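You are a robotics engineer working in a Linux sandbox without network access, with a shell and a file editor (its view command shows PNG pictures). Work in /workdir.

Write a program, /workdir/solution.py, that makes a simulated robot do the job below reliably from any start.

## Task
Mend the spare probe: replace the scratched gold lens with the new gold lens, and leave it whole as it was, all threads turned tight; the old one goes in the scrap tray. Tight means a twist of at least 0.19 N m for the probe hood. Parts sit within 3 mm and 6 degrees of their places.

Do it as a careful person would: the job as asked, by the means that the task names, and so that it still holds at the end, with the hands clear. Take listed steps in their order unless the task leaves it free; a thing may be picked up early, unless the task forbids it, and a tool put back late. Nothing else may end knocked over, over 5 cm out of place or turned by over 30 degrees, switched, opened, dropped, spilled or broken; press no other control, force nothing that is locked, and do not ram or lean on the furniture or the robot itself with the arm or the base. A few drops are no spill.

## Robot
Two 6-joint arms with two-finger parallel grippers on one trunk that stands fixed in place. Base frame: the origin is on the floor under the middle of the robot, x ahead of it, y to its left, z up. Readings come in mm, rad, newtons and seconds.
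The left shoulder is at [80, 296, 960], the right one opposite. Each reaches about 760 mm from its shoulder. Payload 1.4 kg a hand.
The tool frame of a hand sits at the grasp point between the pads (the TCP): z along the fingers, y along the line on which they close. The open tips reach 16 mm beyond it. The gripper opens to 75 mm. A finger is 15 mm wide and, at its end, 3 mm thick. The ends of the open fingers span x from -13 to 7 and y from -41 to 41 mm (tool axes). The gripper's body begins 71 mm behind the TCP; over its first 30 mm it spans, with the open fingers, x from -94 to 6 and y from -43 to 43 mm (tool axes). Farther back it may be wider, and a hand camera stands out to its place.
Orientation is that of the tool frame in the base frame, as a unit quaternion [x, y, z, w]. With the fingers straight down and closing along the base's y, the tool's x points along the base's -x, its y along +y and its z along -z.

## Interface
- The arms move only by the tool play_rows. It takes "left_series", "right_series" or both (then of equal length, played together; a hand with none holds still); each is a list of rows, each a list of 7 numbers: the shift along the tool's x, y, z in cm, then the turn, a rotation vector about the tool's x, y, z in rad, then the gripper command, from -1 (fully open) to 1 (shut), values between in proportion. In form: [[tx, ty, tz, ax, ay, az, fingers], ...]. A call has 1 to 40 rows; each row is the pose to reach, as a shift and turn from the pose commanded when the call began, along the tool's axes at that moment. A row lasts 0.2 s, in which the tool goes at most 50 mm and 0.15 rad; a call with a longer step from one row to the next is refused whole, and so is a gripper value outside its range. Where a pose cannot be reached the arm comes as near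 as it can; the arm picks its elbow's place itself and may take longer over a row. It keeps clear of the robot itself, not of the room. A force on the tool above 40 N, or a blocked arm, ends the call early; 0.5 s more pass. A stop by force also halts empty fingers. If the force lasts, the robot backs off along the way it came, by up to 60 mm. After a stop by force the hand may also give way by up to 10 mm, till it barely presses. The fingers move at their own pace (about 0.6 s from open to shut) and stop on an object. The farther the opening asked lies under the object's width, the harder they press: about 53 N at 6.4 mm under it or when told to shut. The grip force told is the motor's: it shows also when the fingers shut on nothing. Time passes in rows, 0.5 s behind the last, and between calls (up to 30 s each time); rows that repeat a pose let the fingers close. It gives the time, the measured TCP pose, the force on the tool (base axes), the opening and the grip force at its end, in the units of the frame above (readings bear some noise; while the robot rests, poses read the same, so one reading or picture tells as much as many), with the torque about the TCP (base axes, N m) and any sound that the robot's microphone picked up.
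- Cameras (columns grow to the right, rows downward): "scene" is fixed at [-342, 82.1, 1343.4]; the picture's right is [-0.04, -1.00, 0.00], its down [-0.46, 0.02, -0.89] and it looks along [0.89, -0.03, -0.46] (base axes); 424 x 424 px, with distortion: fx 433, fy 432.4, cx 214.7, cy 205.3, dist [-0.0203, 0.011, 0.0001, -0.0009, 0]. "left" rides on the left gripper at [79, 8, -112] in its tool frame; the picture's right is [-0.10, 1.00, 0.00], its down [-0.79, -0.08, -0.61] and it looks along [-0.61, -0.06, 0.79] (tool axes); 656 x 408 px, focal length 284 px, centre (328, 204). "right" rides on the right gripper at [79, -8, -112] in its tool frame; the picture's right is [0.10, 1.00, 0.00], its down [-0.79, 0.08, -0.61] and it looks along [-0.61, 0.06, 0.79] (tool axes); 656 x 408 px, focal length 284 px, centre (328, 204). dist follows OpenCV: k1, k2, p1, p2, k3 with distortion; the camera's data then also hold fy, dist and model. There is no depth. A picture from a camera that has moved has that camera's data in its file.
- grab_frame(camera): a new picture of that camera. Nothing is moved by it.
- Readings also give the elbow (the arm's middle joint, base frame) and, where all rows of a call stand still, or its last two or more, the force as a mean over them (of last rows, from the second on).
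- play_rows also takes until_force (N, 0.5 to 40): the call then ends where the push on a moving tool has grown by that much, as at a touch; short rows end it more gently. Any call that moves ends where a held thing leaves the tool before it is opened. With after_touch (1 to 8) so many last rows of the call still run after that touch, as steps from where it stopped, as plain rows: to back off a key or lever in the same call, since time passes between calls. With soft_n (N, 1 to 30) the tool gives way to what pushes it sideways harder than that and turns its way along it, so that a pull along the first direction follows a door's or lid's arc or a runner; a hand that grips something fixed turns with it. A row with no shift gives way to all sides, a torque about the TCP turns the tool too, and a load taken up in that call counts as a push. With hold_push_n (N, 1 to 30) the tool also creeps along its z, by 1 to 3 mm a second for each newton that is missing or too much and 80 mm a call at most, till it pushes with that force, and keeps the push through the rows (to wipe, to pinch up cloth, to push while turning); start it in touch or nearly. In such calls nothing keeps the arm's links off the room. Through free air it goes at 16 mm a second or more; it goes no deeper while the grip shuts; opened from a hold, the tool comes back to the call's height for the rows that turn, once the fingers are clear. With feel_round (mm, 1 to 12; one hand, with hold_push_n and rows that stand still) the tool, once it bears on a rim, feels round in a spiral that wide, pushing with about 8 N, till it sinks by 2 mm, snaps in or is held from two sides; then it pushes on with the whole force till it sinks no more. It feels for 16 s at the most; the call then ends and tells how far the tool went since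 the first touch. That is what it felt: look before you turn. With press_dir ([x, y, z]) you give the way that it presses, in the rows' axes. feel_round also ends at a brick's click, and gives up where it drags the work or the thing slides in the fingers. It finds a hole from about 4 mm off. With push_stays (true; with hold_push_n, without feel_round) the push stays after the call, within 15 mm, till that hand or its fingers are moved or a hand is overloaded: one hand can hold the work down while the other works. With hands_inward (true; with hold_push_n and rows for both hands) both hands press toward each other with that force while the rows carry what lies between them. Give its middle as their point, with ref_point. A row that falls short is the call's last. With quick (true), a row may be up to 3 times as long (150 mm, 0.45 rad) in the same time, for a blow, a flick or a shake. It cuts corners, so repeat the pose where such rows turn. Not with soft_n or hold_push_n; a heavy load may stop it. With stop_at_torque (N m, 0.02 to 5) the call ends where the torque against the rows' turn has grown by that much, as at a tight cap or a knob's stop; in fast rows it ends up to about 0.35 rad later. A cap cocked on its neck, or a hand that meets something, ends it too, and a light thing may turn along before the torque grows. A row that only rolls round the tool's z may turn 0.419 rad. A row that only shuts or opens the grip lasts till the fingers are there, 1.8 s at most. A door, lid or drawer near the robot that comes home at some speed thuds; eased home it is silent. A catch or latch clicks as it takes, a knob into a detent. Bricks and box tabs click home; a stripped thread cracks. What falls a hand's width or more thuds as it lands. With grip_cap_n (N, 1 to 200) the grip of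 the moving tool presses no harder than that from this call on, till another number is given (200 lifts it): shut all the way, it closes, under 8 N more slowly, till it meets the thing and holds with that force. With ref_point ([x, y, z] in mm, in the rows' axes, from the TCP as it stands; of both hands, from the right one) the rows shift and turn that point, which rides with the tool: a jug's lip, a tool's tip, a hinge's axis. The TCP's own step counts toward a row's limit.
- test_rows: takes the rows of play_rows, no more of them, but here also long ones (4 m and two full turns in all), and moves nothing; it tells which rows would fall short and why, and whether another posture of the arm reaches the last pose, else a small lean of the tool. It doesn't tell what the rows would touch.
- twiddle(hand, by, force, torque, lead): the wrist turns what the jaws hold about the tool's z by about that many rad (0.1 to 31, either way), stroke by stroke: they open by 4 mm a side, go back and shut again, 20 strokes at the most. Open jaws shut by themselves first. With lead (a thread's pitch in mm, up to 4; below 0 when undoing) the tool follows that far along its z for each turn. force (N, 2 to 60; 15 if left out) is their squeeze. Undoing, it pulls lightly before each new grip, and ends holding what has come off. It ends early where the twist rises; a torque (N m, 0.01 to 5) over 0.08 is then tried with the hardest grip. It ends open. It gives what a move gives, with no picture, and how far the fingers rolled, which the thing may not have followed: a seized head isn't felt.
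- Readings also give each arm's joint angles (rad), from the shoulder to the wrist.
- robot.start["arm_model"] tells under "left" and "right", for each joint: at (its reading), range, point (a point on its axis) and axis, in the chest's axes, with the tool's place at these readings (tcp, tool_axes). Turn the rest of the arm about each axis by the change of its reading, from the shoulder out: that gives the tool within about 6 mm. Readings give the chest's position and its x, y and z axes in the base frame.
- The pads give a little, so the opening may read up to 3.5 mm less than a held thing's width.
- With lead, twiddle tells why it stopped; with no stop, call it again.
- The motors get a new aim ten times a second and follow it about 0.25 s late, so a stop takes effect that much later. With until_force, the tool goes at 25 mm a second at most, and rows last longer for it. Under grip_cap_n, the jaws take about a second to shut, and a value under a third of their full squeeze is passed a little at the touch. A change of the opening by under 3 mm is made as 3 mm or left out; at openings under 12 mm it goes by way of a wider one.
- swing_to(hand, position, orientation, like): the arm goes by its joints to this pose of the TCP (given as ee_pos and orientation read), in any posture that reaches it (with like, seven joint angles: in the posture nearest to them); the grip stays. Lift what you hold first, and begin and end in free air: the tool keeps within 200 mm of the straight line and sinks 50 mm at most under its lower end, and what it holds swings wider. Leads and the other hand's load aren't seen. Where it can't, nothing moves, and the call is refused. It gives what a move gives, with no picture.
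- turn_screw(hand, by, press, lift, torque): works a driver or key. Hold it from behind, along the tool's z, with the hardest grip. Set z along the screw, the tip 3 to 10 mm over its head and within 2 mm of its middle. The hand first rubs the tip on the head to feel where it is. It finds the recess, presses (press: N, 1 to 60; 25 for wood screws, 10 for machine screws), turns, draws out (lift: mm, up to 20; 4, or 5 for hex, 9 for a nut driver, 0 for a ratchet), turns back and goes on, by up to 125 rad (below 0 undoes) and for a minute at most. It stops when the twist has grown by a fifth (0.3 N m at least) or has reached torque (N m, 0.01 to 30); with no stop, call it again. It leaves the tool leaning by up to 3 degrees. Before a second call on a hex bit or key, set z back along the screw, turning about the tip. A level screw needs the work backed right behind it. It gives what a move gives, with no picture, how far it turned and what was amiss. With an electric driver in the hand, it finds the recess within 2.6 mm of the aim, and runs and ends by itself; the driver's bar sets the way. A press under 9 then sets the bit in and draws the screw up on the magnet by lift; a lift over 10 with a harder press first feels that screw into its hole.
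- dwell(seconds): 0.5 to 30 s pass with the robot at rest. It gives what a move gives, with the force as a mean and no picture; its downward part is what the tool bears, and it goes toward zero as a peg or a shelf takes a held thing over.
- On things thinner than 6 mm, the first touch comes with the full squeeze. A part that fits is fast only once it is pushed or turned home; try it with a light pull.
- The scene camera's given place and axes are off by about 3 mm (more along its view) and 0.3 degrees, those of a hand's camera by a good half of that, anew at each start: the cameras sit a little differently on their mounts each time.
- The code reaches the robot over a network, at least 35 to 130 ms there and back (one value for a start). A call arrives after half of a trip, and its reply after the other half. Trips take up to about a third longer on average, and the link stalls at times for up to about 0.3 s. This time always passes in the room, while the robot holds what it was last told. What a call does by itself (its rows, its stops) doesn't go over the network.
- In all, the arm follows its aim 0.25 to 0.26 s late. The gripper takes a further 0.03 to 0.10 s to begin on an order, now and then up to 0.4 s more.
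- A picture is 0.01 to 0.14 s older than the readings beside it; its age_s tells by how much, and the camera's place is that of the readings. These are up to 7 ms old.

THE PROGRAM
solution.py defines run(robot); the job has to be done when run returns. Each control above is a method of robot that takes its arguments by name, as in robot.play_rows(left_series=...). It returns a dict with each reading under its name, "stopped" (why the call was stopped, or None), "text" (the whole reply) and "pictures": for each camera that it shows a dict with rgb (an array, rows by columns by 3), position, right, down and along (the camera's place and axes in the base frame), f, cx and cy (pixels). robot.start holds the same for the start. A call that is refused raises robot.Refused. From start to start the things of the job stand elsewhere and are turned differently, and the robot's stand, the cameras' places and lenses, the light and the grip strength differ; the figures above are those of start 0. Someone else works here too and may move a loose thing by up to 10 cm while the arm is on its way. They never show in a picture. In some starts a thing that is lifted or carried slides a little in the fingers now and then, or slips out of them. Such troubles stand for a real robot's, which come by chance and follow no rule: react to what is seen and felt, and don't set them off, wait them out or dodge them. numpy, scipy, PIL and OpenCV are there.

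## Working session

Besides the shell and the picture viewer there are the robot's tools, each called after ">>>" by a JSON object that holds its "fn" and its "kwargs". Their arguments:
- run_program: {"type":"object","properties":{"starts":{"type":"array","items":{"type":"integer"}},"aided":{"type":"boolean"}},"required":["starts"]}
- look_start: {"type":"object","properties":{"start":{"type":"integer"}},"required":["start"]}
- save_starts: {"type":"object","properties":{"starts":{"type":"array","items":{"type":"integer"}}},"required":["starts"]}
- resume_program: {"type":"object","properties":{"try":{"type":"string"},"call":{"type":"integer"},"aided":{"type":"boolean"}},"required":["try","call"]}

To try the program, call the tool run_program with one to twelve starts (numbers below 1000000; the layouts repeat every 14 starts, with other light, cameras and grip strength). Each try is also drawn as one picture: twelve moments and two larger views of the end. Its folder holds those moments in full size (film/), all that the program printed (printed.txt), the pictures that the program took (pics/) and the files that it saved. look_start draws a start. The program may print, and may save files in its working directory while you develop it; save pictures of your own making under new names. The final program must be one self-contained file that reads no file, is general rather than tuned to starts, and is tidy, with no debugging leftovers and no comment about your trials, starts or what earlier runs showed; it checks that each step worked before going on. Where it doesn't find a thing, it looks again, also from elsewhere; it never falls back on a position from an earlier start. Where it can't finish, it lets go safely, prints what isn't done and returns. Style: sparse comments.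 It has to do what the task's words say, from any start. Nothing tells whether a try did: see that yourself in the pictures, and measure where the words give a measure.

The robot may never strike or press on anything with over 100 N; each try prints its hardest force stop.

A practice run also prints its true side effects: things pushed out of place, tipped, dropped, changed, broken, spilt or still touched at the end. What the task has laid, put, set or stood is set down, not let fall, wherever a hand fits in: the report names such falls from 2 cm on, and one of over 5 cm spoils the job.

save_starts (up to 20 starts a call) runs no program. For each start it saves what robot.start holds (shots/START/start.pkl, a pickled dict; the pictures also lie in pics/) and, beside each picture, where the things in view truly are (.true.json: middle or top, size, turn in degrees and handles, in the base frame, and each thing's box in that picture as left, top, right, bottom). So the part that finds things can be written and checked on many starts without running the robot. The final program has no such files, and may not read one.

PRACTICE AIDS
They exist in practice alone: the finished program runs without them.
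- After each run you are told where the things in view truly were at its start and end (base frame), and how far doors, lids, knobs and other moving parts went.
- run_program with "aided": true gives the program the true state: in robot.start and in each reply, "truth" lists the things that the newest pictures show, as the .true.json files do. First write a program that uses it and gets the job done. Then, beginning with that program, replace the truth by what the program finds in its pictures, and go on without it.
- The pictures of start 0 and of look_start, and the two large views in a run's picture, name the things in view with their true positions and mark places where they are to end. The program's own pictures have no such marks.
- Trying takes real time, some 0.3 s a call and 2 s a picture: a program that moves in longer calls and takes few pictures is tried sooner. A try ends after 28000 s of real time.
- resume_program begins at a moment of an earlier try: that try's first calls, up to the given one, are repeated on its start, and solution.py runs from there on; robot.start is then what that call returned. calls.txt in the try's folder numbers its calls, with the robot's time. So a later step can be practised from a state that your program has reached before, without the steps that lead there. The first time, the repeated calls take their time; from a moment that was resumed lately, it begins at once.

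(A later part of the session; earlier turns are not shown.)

```bash
cd /workdir && ls && ls runs | tail -12 && cat dev/build.sh && cat dev/lg.sh dev/ev.sh && wc -l src/*.py
```

```text
dev
mont.py
pics
runs
shots
solution.py
src
src_ctx10a
src_ctx2
src_ctx3
src_ctx4
src_ctx5
src_ctx6a
src_ctx6b
src_ctx7a
src_ctx7b
src_ctx8a
src_ctx9a
src_v3
start0
view
058_start510
058_start511
059_start507
059_start510
060_start518
060_start519
060_start520
060_start521
060_start522
060_start524
060_start525
060_start529
#!/bin/bash
cd /workdir
{ cat src/p1_arm.py; echo; echo; cat src/p2_eye.py; echo; cat src/p3_job.py; for f in "$@"; do cat dev/$f.py; done; } > solution.py
[ "$1" = dbg ] || sed -i '/^ *log(/d' solution.py
python3 -c "import ast;ast.parse(open('solution.py').read())"
#!/bin/bash
# lg.sh RUN a b : log lines between calls a and b
awk -v a=$2 -v b=$3 '/^\[/{n=substr($1,2); if(n=="")n=$2; n=n+0} n>=a&&n<=b' /workdir/runs/$1/log.txt | sed 's/off \[[^]]*\]//; s/probe \[[^]]*\]//; s/  */ /g' | cut -c1-${4:-170}
#!/bin/bash
# ev.sh RUN [a b]: main events
/workdir/dev/lg.sh $1 ${2:-0} ${3:-9999} 150 | grep "PRINT\|>> stand\|>> take\|identified\|\] way\|DROP\|Error\|STOP" | grep -v "\] pitch"| sed 's/array//g' | cut -c1-120
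  259 src/p1_arm.py
  394 src/p2_eye.py
  944 src/p3_job.py
 1597 total
```

```bash
cd /workdir && cat src/p1_arm.py
```

```text
"""Replaces the scratched gold lens of the spare probe, with the left arm and its hand camera.

Lengths are in mm, poses are 4x4 matrices in the base frame. A part's own frame sits at the
middle of its top, with z along its axis.
"""
import collections
import copy
import itertools

import cv2
import numpy as np
from numpy.linalg import inv, norm
from scipy.spatial.transform import Rotation

TABLE = 740.0
AHEAD, UP = np.array([[1.0, 0.0, 0.0], [0.0, 0.0, 1.0]])


class Trouble(Exception):
    """A step did not work."""


def turn(w):
    return cv2.Rodrigues(np.asarray(w, float))[0]


def angle_of(R):
    return Rotation.from_matrix(R).as_rotvec()


def pose(p, R=np.eye(3)):
    T = np.eye(4)
    T[:3, :3], T[:3, 3] = R, p
    return T


def apply(T, X):
    return np.asarray(X, float) @ T[:3, :3].T + T[:3, 3]


def nudged(T, d):
    return pose(T[:3, 3] + d[:3], turn(d[3:]) @ T[:3, :3])


def raised(T, dz):
    return pose(T[:3, 3] + dz * UP, T[:3, :3])


def gap(A, B):
    """The shift and turn that take pose B to pose A."""
    return np.r_[A[:3, 3] - B[:3, 3], angle_of(A[:3, :3] @ B[:3, :3].T)]


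def facing(heading, pitch):
    """The tool's axes for level jaws, with the fingers leaning from plumb toward the heading."""
    return turn(UP * heading) @ turn([0, -pitch, 0]) @ np.diag([-1.0, 1.0, -1.0])


def read_pose(reply, hand):
    return pose(reply[hand + "_ee_pos"], Rotation.from_quat(reply[hand + "_orientation"]).as_matrix())


def row(start, goal, grip):
    step = inv(start) @ goal
    return [float(v) for v in (*step[:3, 3] / 10, *angle_of(step[:3, :3]), grip)]


# ---------------------------------------------------------------- the arm

JOINTS = [0, 1, 3, 4, 5, 6]
FRICTION = np.array([8, 30, 18, 21, 19, 15]) / 1000  # how far a joint's aim leads it, rad
LEVER = np.array([480, 450, 400, 240, 170, 40.0])
EFFORT = np.array([110, 70, 110, 25, 25, 5.0])
CARE = np.array([1, 1, 0.5, 45, 45, 25])


class Chain:
    def __init__(self, start):
        model, chest = start["arm_model"]["left"], np.array(start["chest position"])
        self.at = np.array(model["at"])[JOINTS]
        self.low, self.high = np.array(model["range"])[JOINTS].T
        self.point = np.array(model["point"])[JOINTS] + chest
        self.axis = np.array(model["axis"])[JOINTS]
        self.axis /= norm(self.axis, axis=1)[:, None]
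        self.tool = pose(model["tcp"] + chest, Rotation.from_matrix(np.transpose(model["tool_axes"])).as_matrix())

    def forward(self, q):
        """The tool's pose and its Jacobian."""
        T, axes, points = np.eye(4), [], []
        for axis, point, angle in zip(self.axis, self.point, q - self.at):
            axes.append(T[:3, :3] @ axis)
            points.append(apply(T, point))
            R = turn(axis * angle)
            T = T @ pose(point - R @ point, R)
        T = T @ self.tool
        return T, np.vstack([np.cross(axes, T[:3, 3] - points).T, np.transpose(axes)])

    def pose(self, q):
        return self.forward(q)[0]

    def solve(self, goal, q):
        """The joint angles for a pose, near q, or None."""
        for _ in range(40):
            T, J = self.forward(q)
            step = np.linalg.lstsq(J, gap(goal, T), rcond=None)[0]
            if np.abs(step).max() < 1e-5:
                return q
            q = q + step * min(1, 0.3 / np.abs(step).max())
            q[2] = max(q[2], 0.3)
        return None

    def bearing(self, p):
        return np.arctan2(p[1] - self.point[0, 1], p[0] - self.point[0, 0])

    def distance(self, p):
        return norm(p[:2] - self.point[0, :2])

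    def room(self, q):
        """How far a posture is from the joints' ends and from a straight or folded elbow, rad."""
        return -1.0 if q is None else min((q - self.low).min(), (self.high - q).min(), (q[2] - 0.5) / 2, 2.62 - q[2])


class Arm:
    """Moves the left arm joint by joint, leading each joint by what its friction takes."""

    def __init__(self, robot):
        self.robot = robot
        self.chain = Chain(robot.start)
        self.error = np.zeros(6)
        self.lead = np.array([-FRICTION, FRICTION])
        self.grip, self.load = -1.0, 0
        self.take(robot.start)
        self.aim = self.q.copy()

    def take(self, reply):
        self.reading = read_pose(reply, "left")
        self.width = reply["left_gripper_width"]
        self.twist = -np.dot(reply["left_ft_torque"], self.reading[:3, 2])
        q = np.array(reply["left_joint angles"])[JOINTS]
        T, J = self.chain.forward(q)
        self.q = q + J[:3].T @ np.linalg.solve(J[:3] @ J[:3].T + 3e4 * np.eye(3), gap(self.reading, T)[:3])

    @property
    def tool(self):
        return self.chain.pose(self.q + self.error)

    def solve(self, goal, near=None):
        if near is None:
            bearing = self.chain.bearing(goal[:3, 3])
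            roll = np.arctan2(goal[1, 1], goal[0, 1]) - np.pi / 2 - bearing
            near = np.array([-bearing, 0.7, 1.3, 0.9, 1.57, (roll + np.pi) % (2 * np.pi) - np.pi])
        q = self.chain.solve(goal, near + self.error)
        return None if q is None else q - self.error

    def room(self, goal):
        return self.chain.room(self.solve(goal))

    def play(self, aims, **options):
        """Plays joint aims as rows."""
        path = [self.aim]
        for aim in aims:
            aim = np.clip(aim, self.chain.low + 0.01, self.chain.high - 0.01)
            step = gap(self.chain.pose(aim), self.chain.pose(path[-1]))
            n = 1 + int(max(norm(step[:3]) / 42, norm(step[3:]) / 0.135))
            path += list(np.linspace(path[-1], aim, n + 1)[1:])
        for i in range(1, len(path), 40):
            start, part = self.chain.pose(self.aim), path[i:i + 40]
            try:
                reply = self.robot.play_rows(left_series=[row(start, self.chain.pose(q), self.grip) for q in part], **options)
            except self.robot.Refused as refusal:
                raise Trouble(f"a move was refused: {refusal}") from None
            self.take(reply)
            self.aim = self.q if reply["stopped"] or "out of reach" in reply["text"] else part[-1]
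            if reply["stopped"] or self.width < self.load - 4:
                self.take(self.robot.dwell(seconds=1.5))
                if self.width < self.load - 4:
                    self.load = 0
                    raise Trouble("it slipped out of the fingers")
                raise Trouble(reply["stopped"])

    def leads(self, way):
        return self.lead.mean(0) + way * (self.lead[1] - self.lead[0]) / 2

    def follow(self, goals):
        qs = [self.q]
        for goal in goals:
            qs.append(self.solve(goal, qs[-1]))
            if qs[-1] is None:
                raise Trouble("a place is out of the arm's reach")
        ways = np.clip(np.diff(qs, axis=0) * LEVER * len(goals) / 1.5, -1, 1)
        aims = [self.q + 0.7 * self.leads(ways[0])] + [q + self.leads(way) for q, way in zip(qs[1:], ways)]
        self.play(aims + aims[-1:])

    def move(self, goal, step=20.0):
        start = self.tool
        d = gap(goal, start)
        n = 2 + int(max(norm(d[:3]) / step, norm(d[3:]) / 0.1))
        self.follow([nudged(start, d * k / n) for k in range(1, n + 1)])

    def creep(self, goal):
        """Takes one small step toward a pose with as few joints as will do, and learns their friction."""
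        T, J = self.chain.forward(self.q + self.error)
        miss, J = gap(goal, T) * CARE, J * CARE[:, None]
        best = None
        for moving in itertools.product((0, 1), repeat=6):
            A = J * moving
            d = np.linalg.solve(A.T @ A + np.diag(EFFORT * 0.05) ** 2, A.T @ miss)
            cost = norm(miss - A @ d) ** 2 + np.dot(moving, (EFFORT * 0.005) ** 2)
            if best is None or cost < best[0]:
                best = cost, d
        d, start, before = best[1], self.aim, self.q
        way = np.sign(d)
        aim = self.q + self.leads(way) + 0.8 * d
        self.play([start + (aim - start) * k for k in (0.5, 0.8, 1, 1, 1)])
        for j in np.flatnonzero(way):
            seen = way[j] * (self.aim - self.q)[j] + 0.001 * (way[j] * (self.q - before)[j] < 0.001)
            self.lead[int(way[j] > 0), j] = way[j] * np.clip(seen, 0.3 * FRICTION[j] - 0.004, 1.5 * FRICTION[j] + 0.02)

    def settle(self, goal, within=0.7, tries=8):
        for _ in range(tries):
            miss = gap(goal, self.tool) * CARE
            if norm(miss[:3]) < within and norm(miss[3:]) < 0.6 + within / 3:
                return
            self.creep(goal)

    def glide(self, goal, step, push=4.5):
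        """Creeps straight up or down to a pose; False where something holds the tool back."""
        way, short, lead = np.sign(goal[2, 3] - self.tool[2, 3]), 0.0, self.lead.copy()
        while (left := way * (goal[2, 3] - self.tool[2, 3])) > 0.7:
            ask, z = min(step, max(left, 1.2)), self.tool[2, 3]
            self.creep(raised(goal, way * (ask - left)))
            short = max(0.0, short + 0.65 * ask - way * (self.tool[2, 3] - z))
            if short == 0:
                lead = self.lead.copy()
            if short > push:
                self.lead = lead
                return False
        return True

    def back_off(self, distance):
        """Lifts the hand; at the end of the arm's reach it draws back along the fingers, or swings up from the shoulder."""
        swung = self.chain.pose(self.q + self.error - np.eye(6)[1] * distance / LEVER[1])
        goal = max(raised(self.tool, distance), self.tool @ pose(-distance * UP), key=lambda T: min(0, self.room(T)))
        self.move(swung if self.solve(goal, self.q) is None else goal, 8)

    def relax(self):
        self.play([self.q + self.leads(0)] * 2)

    def jaws(self, width, force=200):
        self.grip, self.load = max(-1.0, 1 - width / 37.5), 0
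        self.play([self.aim], grip_cap_n=force)

    def clamp(self, width, force):
        """Shuts the jaws; tells whether they hold a thing of about that width."""
        self.relax()
        self.jaws(0, force)
        self.load = self.width if -4.5 < self.width - width < 0.7 else 0
        return self.load > 0
```

```bash
cd /workdir && sed -n 1,420p src/p3_job.py
```

```text
# ---------------------------------------------------------------- the job

PINCH = np.array([-2.0, 0.0, 12.5])  # the point between the pads that goes to a part's waist
CELL, MAP_CORNER, MAP_SIZE = 4.0, np.array([156.0, -260.0]), (161, 230)
CELLS = np.dstack([MAP_CORNER + CELL * np.moveaxis(np.indices(MAP_SIZE), 0, -1), np.full(MAP_SIZE, TABLE)])
# distance and bearing from the shoulder, height, heading and pitch of the fingers
LOOKOUTS = [(300, -2, 1000, -2, 8), (290, -24, 1000, -24, 16), (310, -47, 1000, -47, 10), (430, -32, 990, -32, 20),
            (260, -58, 1000, -58, 8), (250, -34, 1000, -34, 6), (270, -30, 1000, 40, 4), (230, -15, 1000, 85, -20),
            (350, -15, 1000, -120, -20), (350, -30, 1000, 70, -8), (380, -12, 1000, -12, 16), (420, -55, 990, -55, 18)]
CLOSE_LOOKS = [*itertools.product((100, 140, 190), (0.1, 0.3, 0.5)), (100, 0.7), (150, 0.7), (120, 0.85)]  # height, pitch
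TRAY_SIDES, TRAY_HEIGHT, TRAY_FLOOR = np.array([100.0, 85.0]), 24.0, 3.0
TRAY = np.array([(x * a, y * b, z) for a, b in ((50, 39.5), (47, 42.5))
                 for x in (-1, 1) for y in (-1, 1) for z in (0, TRAY_HEIGHT)])
SWINGS = np.radians([0, 15, -15, 30, -30, 45, -45, 60, -60, 80, -80, 100, -100])
QUARTER = np.pi / 2
STROKE_PITCH = np.radians(16)
TIGHT = 0.58  # N m as read: the twist asked for, the wrist's friction and a margin
HOPELESS = -6
TRUNK_FRONT, RIGHT_ARM = 145, 105
UNSEEN_SLOPE = 0.3  # how far a thing on unseen ground is taken to lean back, per height
# headings and tilts in which a fallen part may rest, flat or against something
FLAT = np.radians([(0, 0), (0, 180)] + [(heading, 90) for heading in range(0, 360, 15)])
LEANING = np.radians(list(itertools.product(range(0, 360, 45), (25, 55, 125, 155))))


def first(pair):
    return pair[0]


def cell_of(X):
    return tuple(np.clip(np.round((X[..., :2] - MAP_CORNER) / CELL).astype(int), 0, np.subtract(MAP_SIZE, 1)).T)


def depth_in(cells):
    return CELL * cv2.distanceTransform(cells, cv2.DIST_L2, 5)


def disc(radius):
    return cv2.getStructuringElement(cv2.MORPH_ELLIPSE, (1 + 2 * int(radius / CELL),) * 2)


def peaks(field, least):
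    return list(CELLS[(field > least) & (field == cv2.dilate(field, disc(30)))])


def by_votes(feet, near):
    """Distinct places, first those on which most of the feet agree."""
    while feet:
        place = max(feet, key=lambda foot: sum(norm(foot - other) < 25 for other in feet) - norm(foot - near) / 150)
        log("votes", place, sum(norm(place - other) < 25 for other in feet), "of", len(feet))
        feet = [foot for foot in feet if norm(foot - place) > 30]
        yield place


def heading_of(T):
    return np.arctan2(-T[0, 1], T[1, 1])


def toppled(T):
    return T[2, 2] < 0.98


def endwise(hold):
    return abs(hold[1, 2]) > 0.7


def landing(hold):
    """The tilt at which a part in that hold is set down: as near upright as the hand's pitch allows."""
    if endwise(hold):
        return -QUARTER * np.sign(hold[1, 2])
    lean = np.arctan2(-hold[0, 2], -hold[2, 2])
    rest = next(tilt for tilt in np.array([0, 1, -1, 2, -2]) * QUARTER if abs(lean - tilt) < 1.05)
    return lean - np.clip(lean - rest, -0.66, 0.84)


def hand_points(width):
    w = width / 2
    edges = [((x0, s * (w + 4), 17), (x1, s * (w + 22), -71)) for x0, x1 in ((6, 7), (-12, -70)) for s in (-1, 1)]
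    edges += [((x, -62, z), (x, 62, z)) for x, z in ((7, -66), (-27, -66), (-60, -66), (-94, -66), (-94, -100), (-94, -130))]
    edges += [((x, y, -130), (x, y, -280)) for x, y in ((0, 0), (-88, 0), (-44, 44), (-44, -44))]
    edges += [((7, y, -90), (100, y, -100)) for y in (-18, 8, 34)] + [((105, -18, -135), (105, 34, -135))]
    return np.vstack([np.linspace(a, b, 10) for a, b in edges])


def clear_of(X, middle, radius, top):
    """How far some points stay from an upright cylinder on the table."""
    return np.maximum(norm(X[:, :2] - middle[:2], axis=1) - radius, X[:, 2] - top).min()


def bent(line, X, depth, way):
    """A line of poses, shifted along a way till the points X get no deeper into something than at its ends."""
    limits = np.linspace(*(max(-25, depth(apply(T, X))) + 0.1 for T in (line[0], line[-1])), len(line))
    shifts = [min(range(0, 140, 4), key=lambda d: max(limit, depth(apply(T, X) + d * way))) for T, limit in zip(line, limits)]
    log("bent", way[0], shifts) if max(shifts) > 0 else None
    return [pose(d * way) @ T for d, T in zip(shifts, line)]


class Part:
    """A ring of some colour, or the hood. Its foot is the point of the floor under its waist.

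    While it is upright, the fingertips reach `depth` under its top.
    """

    def __init__(self, name, colour=None):
        self.name, self.colour = name, colour
        self.shapes = (RING, TOPPLED_RING) if colour else (HOOD, TOPPLED_HOOD)
        self.radius, self.height, self.waist, self.depth = (15, 21, 7.5, 11.5) if colour else (22.2, HOOD_HEIGHT, 33.5, 39)
        self.hull, self.hands = self.shapes[0].hull(), [hand_points(min(75, w + 18)) for w in (2 * self.radius, self.height)]
        self.at, self.put = None, False  # its pose while it is loose, and whether the hand left it there

    def shape(self, T):
        return self.shapes[int(toppled(T))]

    def resting(self, foot, heading=0.0, tilt=0.0):
        """Its pose on a floor, with the top tilted toward the heading."""
        R = turn(UP * heading) @ turn([0, tilt, 0])
        return pose(np.r_[foot[:2] + self.waist * R[:2, 2], foot[2] - (self.hull @ R[2]).min()], R)

    def foot(self, T):
        return np.r_[apply(T, -self.waist * UP)[:2], apply(T, self.hull)[:, 2].min()]

    def settled(self, T, within=QUARTER):
        """Pose T, put flat if it lacks no more than that angle."""
        tilt = np.arctan2(-T[2, 0], T[2, 2])
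        flat = np.round(tilt / QUARTER) * QUARTER
        return self.resting(self.foot(T), heading_of(T), flat if abs(tilt - flat) < within else tilt)

    def clearance(self, X, T):
        middle, hull = self.foot(T), apply(T, self.hull)
        return clear_of(X, middle, norm((hull - middle)[:, :2], axis=1).max(), hull[:, 2].max())

    def hold(self, lean):
        """Its pose in the tool's frame, when the fingers lean so much against its axis."""
        R = facing(0, lean).T
        down = self.depth - 3.5 * np.cos(lean) - 8 * np.sin(lean) if 0 < lean < 0.86 else self.waist + 5.5 * (abs(lean) > 2)
        return pose(PINCH + down * R[:, 2], R)

    def end_hold(self, tilt, pitch):
        """Its pose in the tool's frame, when it lies on its side with a finger on either end."""
        R = facing(QUARTER, pitch).T @ turn([0, tilt, 0])
        return pose(PINCH + self.height / 2 * R[:, 2], R)

    def width(self, hold):
        return self.height if endwise(hold) else 2 * self.radius

    def grasp(self, top, heading):
        return pose(top, turn(UP * heading)) @ inv(self.hold(STROKE_PITCH))

    def fit(self, view, T, spread, reach):
        """Fits it near a pose; gives the share of edges that match and the correction."""
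        score, d, _ = view.fit(self.shape(T), T, spread, reach)
        return score * (d @ inv(spread) @ d < 20), d

    def recognise(self, sights, floor, ways, slack):
        """Tries some ways to rest in views, each with its feet. Gives the share of edges that all views show, and the pose."""
        def match(view, T, spread, reach):
            score, d = self.fit(view, T, spread, reach)
            T = nudged(T, d)
            return np.r_[view.support(self.shape(T), T) * [score > 0, 1], (self.foot(T)[2] - floor) ** 2], T

        def surplus(fit):
            shown, whole, off_floor = fit[0]
            return shown - 0.4 * whole - off_floor / 8

        fits = []
        for (view, feet), (heading, tilt) in itertools.product(sights, ways):
            spread = spread_of([self.radius / 3] * 2 + [3], [1, slack, 12], turn(UP * heading))
            fits += [match(view, self.resting(foot, heading, tilt), spread, 0.7 * self.radius) for foot in feet]
        poses, spread = [self.settled(T, 0.2) for _, T in sorted(fits, key=surplus)[-5:]], spread_of([3, 3, 2], [1.5] * 3)
        (shown, whole, _), T = max(((sum(match(view, T, spread, 5)[0] for view, _ in sights), T) for T in poses), key=surplus)
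        return shown / (whole + 5), T


class Job:
    def __init__(self, robot):
        self.robot = robot
        self.arm = Arm(robot)
        self.eye = Tracker(self.arm)
        self.hood, self.old, self.new = Part("hood"), Part("scratched lens", "gold"), Part("new lens", "gold")
        self.stack = [self.old, Part("blue ring", "blue"), Part("red ring", "red"), self.hood]  # from the bottom up
        self.parts, self.wanted, self.stack_read = self.stack + [self.new], [self.new] + self.stack[1:], False
        self.turns, self.tight = 0.0, False  # how far the hood is undone
        self.probe_known, self.tray, self.right = False, None, read_pose(robot.start, "right")
        self.table, self.off_table, self.unseen = np.zeros((3, *MAP_SIZE), np.uint8)
        self.held = self.hold = self.from_probe = self.doubt = None
        self.missed = []  # the tool's poses for the grips that have just failed

    # ---- where things are

    def on_probe(self, height):
        return self.eye.probe()[:3, 3] + height * UP

    def near_probe(self, T):
        return norm(T[:2, 3] - self.eye.x[:2]) < 15

    def seat_height(self, part):
        if part is self.hood:
            return HOOD_TOP + np.clip(self.turns, 0, THREAD)
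        return SEAT + RING_STEP * (1 + (self.stack + [part]).index(part))

    def seat(self, part):
        return self.on_probe(self.seat_height(part) - part.height)

    def loose(self, but=None):
        return [part for part in self.parts if part.at is not None and part is not but]

    def forget(self, part):
        self.stack, part.at = [other for other in self.stack if other is not part], None

    def probe_shape(self):
        if self.hood in self.stack:
            return Probe().put(HOOD, self.seat_height(self.hood), seen=self.turns == 0)
        return Probe(len(self.stack))

    def in_tray(self, p):
        return self.tray is not None and (np.abs(apply(inv(self.tray), p)[:2]) < TRAY_SIDES / 2 - 6).all()

    def old_in_tray(self):
        return self.old.at is not None and self.in_tray(self.old.foot(self.old.at))

    def look(self, probe=True):
        view = self.eye.look()
        if self.held:
            self.refit_hold(view)
        if probe and self.probe_known:
            score, x, spread = self.eye.measure(view, self.probe_shape())
            if score > 0.55:
                self.eye.accept(view, x, spread)
        if self.held:
            self.hold = self.eye.seat() @ view.held
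        return view

    def refit_hold(self, view):
        """Finds how the held part sits in the fingers; it is taken to have tipped only if that fits far better."""
        T, clear = self.arm.tool @ self.hold, view.open
        view.open = view.frame
        axes, shape = turn(UP * heading_of(T)), self.held.shapes[int(self.hold[[0, 2], 2].max() > 0 or endwise(self.hold))]
        for start, least in ((T, 0.45), (raised(T, -12), 0.5)):
            firm, tipped = (view.fit(shape, start, spread_of([3, 1.5, 3], [0.5, tip, 0.1], axes), 8) for tip in (0.5, 6))
            score, d, _ = tipped if tipped[0] > firm[0] + 0.12 else firm
            view.hold_seen = score > least
            if view.hold_seen:
                T = nudged(start, d)
                break
        view.open, view.held = clear, inv(view.camera) @ T
        view.cover(apply(T, self.held.hull))

    def refit(self, view, part, T, slack=6.0, least=0.55):
        """The pose of a part that rests near pose T, or None."""
        tip = 4 if self.near_probe(T) else 0.7
        score, d = part.fit(view, T, spread_of([slack, slack, 2.5], [tip, tip, 0.1 + 3 * toppled(T)]), 2.5 * slack)
        return part.settled(nudged(T, d), 0.2) if score > least else None

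    def sits(self, view, part, within=2.5):
        """Whether a view shows a part in its place on the probe."""
        T = part.resting(self.seat(part))
        score, d = part.fit(view, T, spread_of([1, 1, 2], [2, 2, 0.1]), 4)
        log("sits", part.name, score, d[:3], np.degrees(d[3:5]), part.colour and view.share(part.colour, apply(T, part.hull)))
        alike = score > 0.55 and view.share(part.colour, apply(T, part.hull)) > 0.05 if part.colour else score > 0.66
        return alike and np.abs(d[:3]).max() < within and norm(d[3:5]) < 0.08

    def hide_tall(self, view):
        view.cover(apply(self.eye.probe(), self.probe_shape().hull()))
        if self.hood.at is not None:
            view.cover(apply(self.hood.at, self.hood.hull))
        return view

    def hood_places(self, view):
        """Where a view shows the hood's open end, or a grey patch of its size with the table behind it."""
        view.cover(apply(self.eye.probe(), np.c_[np.sign(SCREWS) * PLATE, np.full(4, PLATE_TOP)]))
        u, silver = view.project(CELLS + 36 * UP), view.silver(view.project(CELLS[self.table > 0]))
        backed = self.off_table[cell_of(view.on_level(u, TABLE))].reshape(MAP_SIZE) < -6
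        seen, grey = np.float32(view.pick(view.open, u)), np.float32(view.pick(silver, u) * backed)
        near, wide = (cv2.GaussianBlur(grey, (0, 0), s) / (cv2.GaussianBlur(seen, (0, 0), s) + 0.01) for s in (3.5, 9))
        ends = list(view.spots_of(view.dark_spots(), TABLE + HOOD_HEIGHT, 18))
        places = ends + [p for p in peaks((near - wide) * seen, 0.29) if all(norm((p - end)[:2]) > 30 for end in ends)]
        return [p for p in places if norm(p[:2] - self.eye.x[:2]) < 340]

    def candidates(self, view, part, near):
        """The places in a view where a part may have its foot, nearest first."""
        self.hide_tall(view)
        for other in self.loose(part):
            if other.colour == part.colour:
                view.cover(apply(other.at, other.hull))
        places = view.blobs(view.colour(part.colour), TABLE + 12, 9, 28) if part.colour else self.hood_places(view)
        feet = [np.r_[p[:2], TABLE + TRAY_FLOOR * self.in_tray(p)] for p in places]
        return sorted((foot for foot in feet if not self.taken(foot, part)), key=lambda foot: norm((foot - near)[:2]))

    def whereabouts(self, view, part, near):
        """Where in a view a lost part may have its foot: on top of the probe, or else on the table."""
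        perch = self.seat(part) + SPIGOT / 2 * UP
        log("perch", part.colour and view.share(part.colour, apply(part.resting(perch), part.hull)))
        if part.colour and view.share(part.colour, apply(part.resting(perch), part.hull)) > 0.3:
            return [perch]
        return self.candidates(view, part, near)

    def taken(self, foot, part):
        """Whether a place is off the table or belongs to something else."""
        off = max(0, self.off_table[cell_of(foot)]) + norm((CELLS[cell_of(foot)] - foot)[:2])
        if part is self.new and self.old_in_tray() if self.in_tray(foot) else off > 22:
            return True
        return any(norm((other.foot(other.at) - foot)[:2]) < 22 for other in self.loose(part))

    def spot(self, view, part, near):
        """The pose of a part that stands upright somewhere in a view, or None."""
        fits = (self.refit(view, part, part.resting(foot), 8) for foot in self.candidates(view, part, near))
        return next((T for T in fits if T is not None), None)

    def spot_tray(self, view):
        """Gives the share of the tray that shows in a view, and its pose."""
        for patch in patches(self.hide_tall(view).colour("orange"), 200)[:2]:
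            overlap, T = view.fit_box(patch, TRAY)
            if overlap > 0.78:
                return view.pick(view.open, view.project(apply(T, TRAY))).mean(), T
        return 0.0, None

    def follow_tray(self, view):
        """Notes where the tray has been moved to; tells whether it shows in the view."""
        share, tray = self.spot_tray(view)
        if share >= 0.4:
            if self.old_in_tray():
                self.old.at = pose((tray - self.tray)[:3, 3]) @ self.old.at
            self.tray = tray
        return share >= 0.4

    def follow_parts(self, view):
        """Notes where the loose parts in a view have been moved to."""
        for part in self.loose(but=self.old):
            in_view = view.pick(view.open, view.project(apply(part.at, part.hull))).mean() > 0.8
            if in_view and self.refit(view, part, part.at) is None:
                T = self.spot(view, part, part.at[:3, 3])
                part.at = part.at if T is None else T

    def map_table(self, view):
        """Adds the bare table in a view to the map, and gives it. Unseen ground beyond the probe may have things on it."""
        around = apply(self.eye.probe(), np.vstack([circle(0, r, 40)[0] for r in (70, 90)]))
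        sure = view.project(np.vstack([around, CELLS[self.table > 0][::23]]))
        bare = view.pick(view.bare_top(sure), view.project(CELLS))
        self.table |= bare
        gaps, outside = (1 - cv2.morphologyEx(self.table, cv2.MORPH_CLOSE, disc(r)) for r in (16, 80))
        outside = cv2.dilate(outside, disc(36)) & gaps
        unseen = outside & (norm(CELLS[..., :2], axis=2) > norm(self.eye.x[:2]))
        self.off_table, self.unseen = (depth_in(cells) - depth_in(1 - cells) for cells in (outside, unseen))
        return bare

    def unseen_depth(self, X):
        return (self.unseen[cell_of(X)] - UNSEEN_SLOPE * (X[:, 2] - TABLE)).max()

    def lookouts(self):
        for r, bearing, z, *angles in LOOKOUTS:
            place = self.arm.chain.point[0, :2] + r * turn(UP * np.radians(bearing))[:2, 0]
            yield pose(np.r_[place, z], facing(*np.radians(angles)))

    def look_around(self):
        self.arm.jaws(20)
        for goal in self.lookouts():
            self.travel(goal)
            yield self.look()

    def find_probe(self):
        """Goes from lookout to lookout till two of them agree on the probe; gives the views."""
        views, guessed = [], False
        for view in self.look_around():
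            views.append(view)
            if guessed and not self.probe_known:
                score, x, spread = self.eye.measure(view, self.probe_shape(), 28)
                self.probe_known = score > 0.6
                if self.probe_known:
                    self.eye.accept(view, x, spread)
            if not self.probe_known:
                guessed = self.eye.find_probe(view) or guessed
            if self.probe_known and len(views) >= 4:
                return views
        raise Trouble("the probe was not found")

    def survey(self):
        """Finds the probe, the bare table, the tray and the new lens."""
        views = self.find_probe()
        self.arm.jaws(70)
        for share in (0.15, 0.85, 0.5):  # views from three sides tell the joints' offsets
            self.travel(self.at_hood(np.interp(share, [0, 1], self.stroke_ends()), 64))
            self.look()
        for view in map(self.eye.recall, views):
            self.map_table(view)
        shown = 0.0
        for k, view in enumerate(itertools.chain(views, self.look_around())):
            if k >= len(views):
                self.map_table(view)
            shown, self.tray = max((shown, self.tray), self.spot_tray(view), key=first)
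            if (T := self.spot(view, self.new, self.on_probe(0))) is not None:
                self.new.at = T
            if k + 1 >= len(views) and shown >= 0.4 and self.new.at is not None:
                return
        raise Trouble("the tray or the new lens was not found")

    def close_looks(self, foot):
        """Looks down on a place from up to three sides."""
        arm, X = self.arm, hand_points(20)
        arm.jaws(20)
        for swings in np.radians([(0, 20, -20), (70, 45, 100), (-70, -45, -100)]):
            for (height, pitch), swing in itertools.product(CLOSE_LOOKS, swings):
                R = facing(arm.chain.bearing(foot) + swing, pitch)
                goal = pose(foot + height * (UP - (pitch - 0.1) * R[:3, 2] * [2, 2, 0]), R)
                hand = apply(goal, X)
                free = self.clearance(hand) > 26 and self.unseen_depth(hand) < -15 and self.clear_of_robot(hand) > -10
                if free and self.in_sight(goal @ self.eye.mount, foot) and arm.room(goal) > 0.1:
                    self.travel(goal)
                    yield self.look()
                    break

    def identify(self, part, foot, covered):
        """The pose of a part that rests any way up near a place, or None. A covered place is tried even if no colour shows."""
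        sights = []
        for view in self.close_looks(foot):
            self.follow_tray(copy.deepcopy(view))
            feet = [seen for seen in self.whereabouts(view, part, foot)[:1] if norm(seen - foot) < 45]
            sights.append((view, feet + [foot] * (covered and not self.in_tray(foot))))
        if not any(feet for _, feet in sights):
            return None
        share, T = part.recognise(sights, foot[2], FLAT, 1.5)
```

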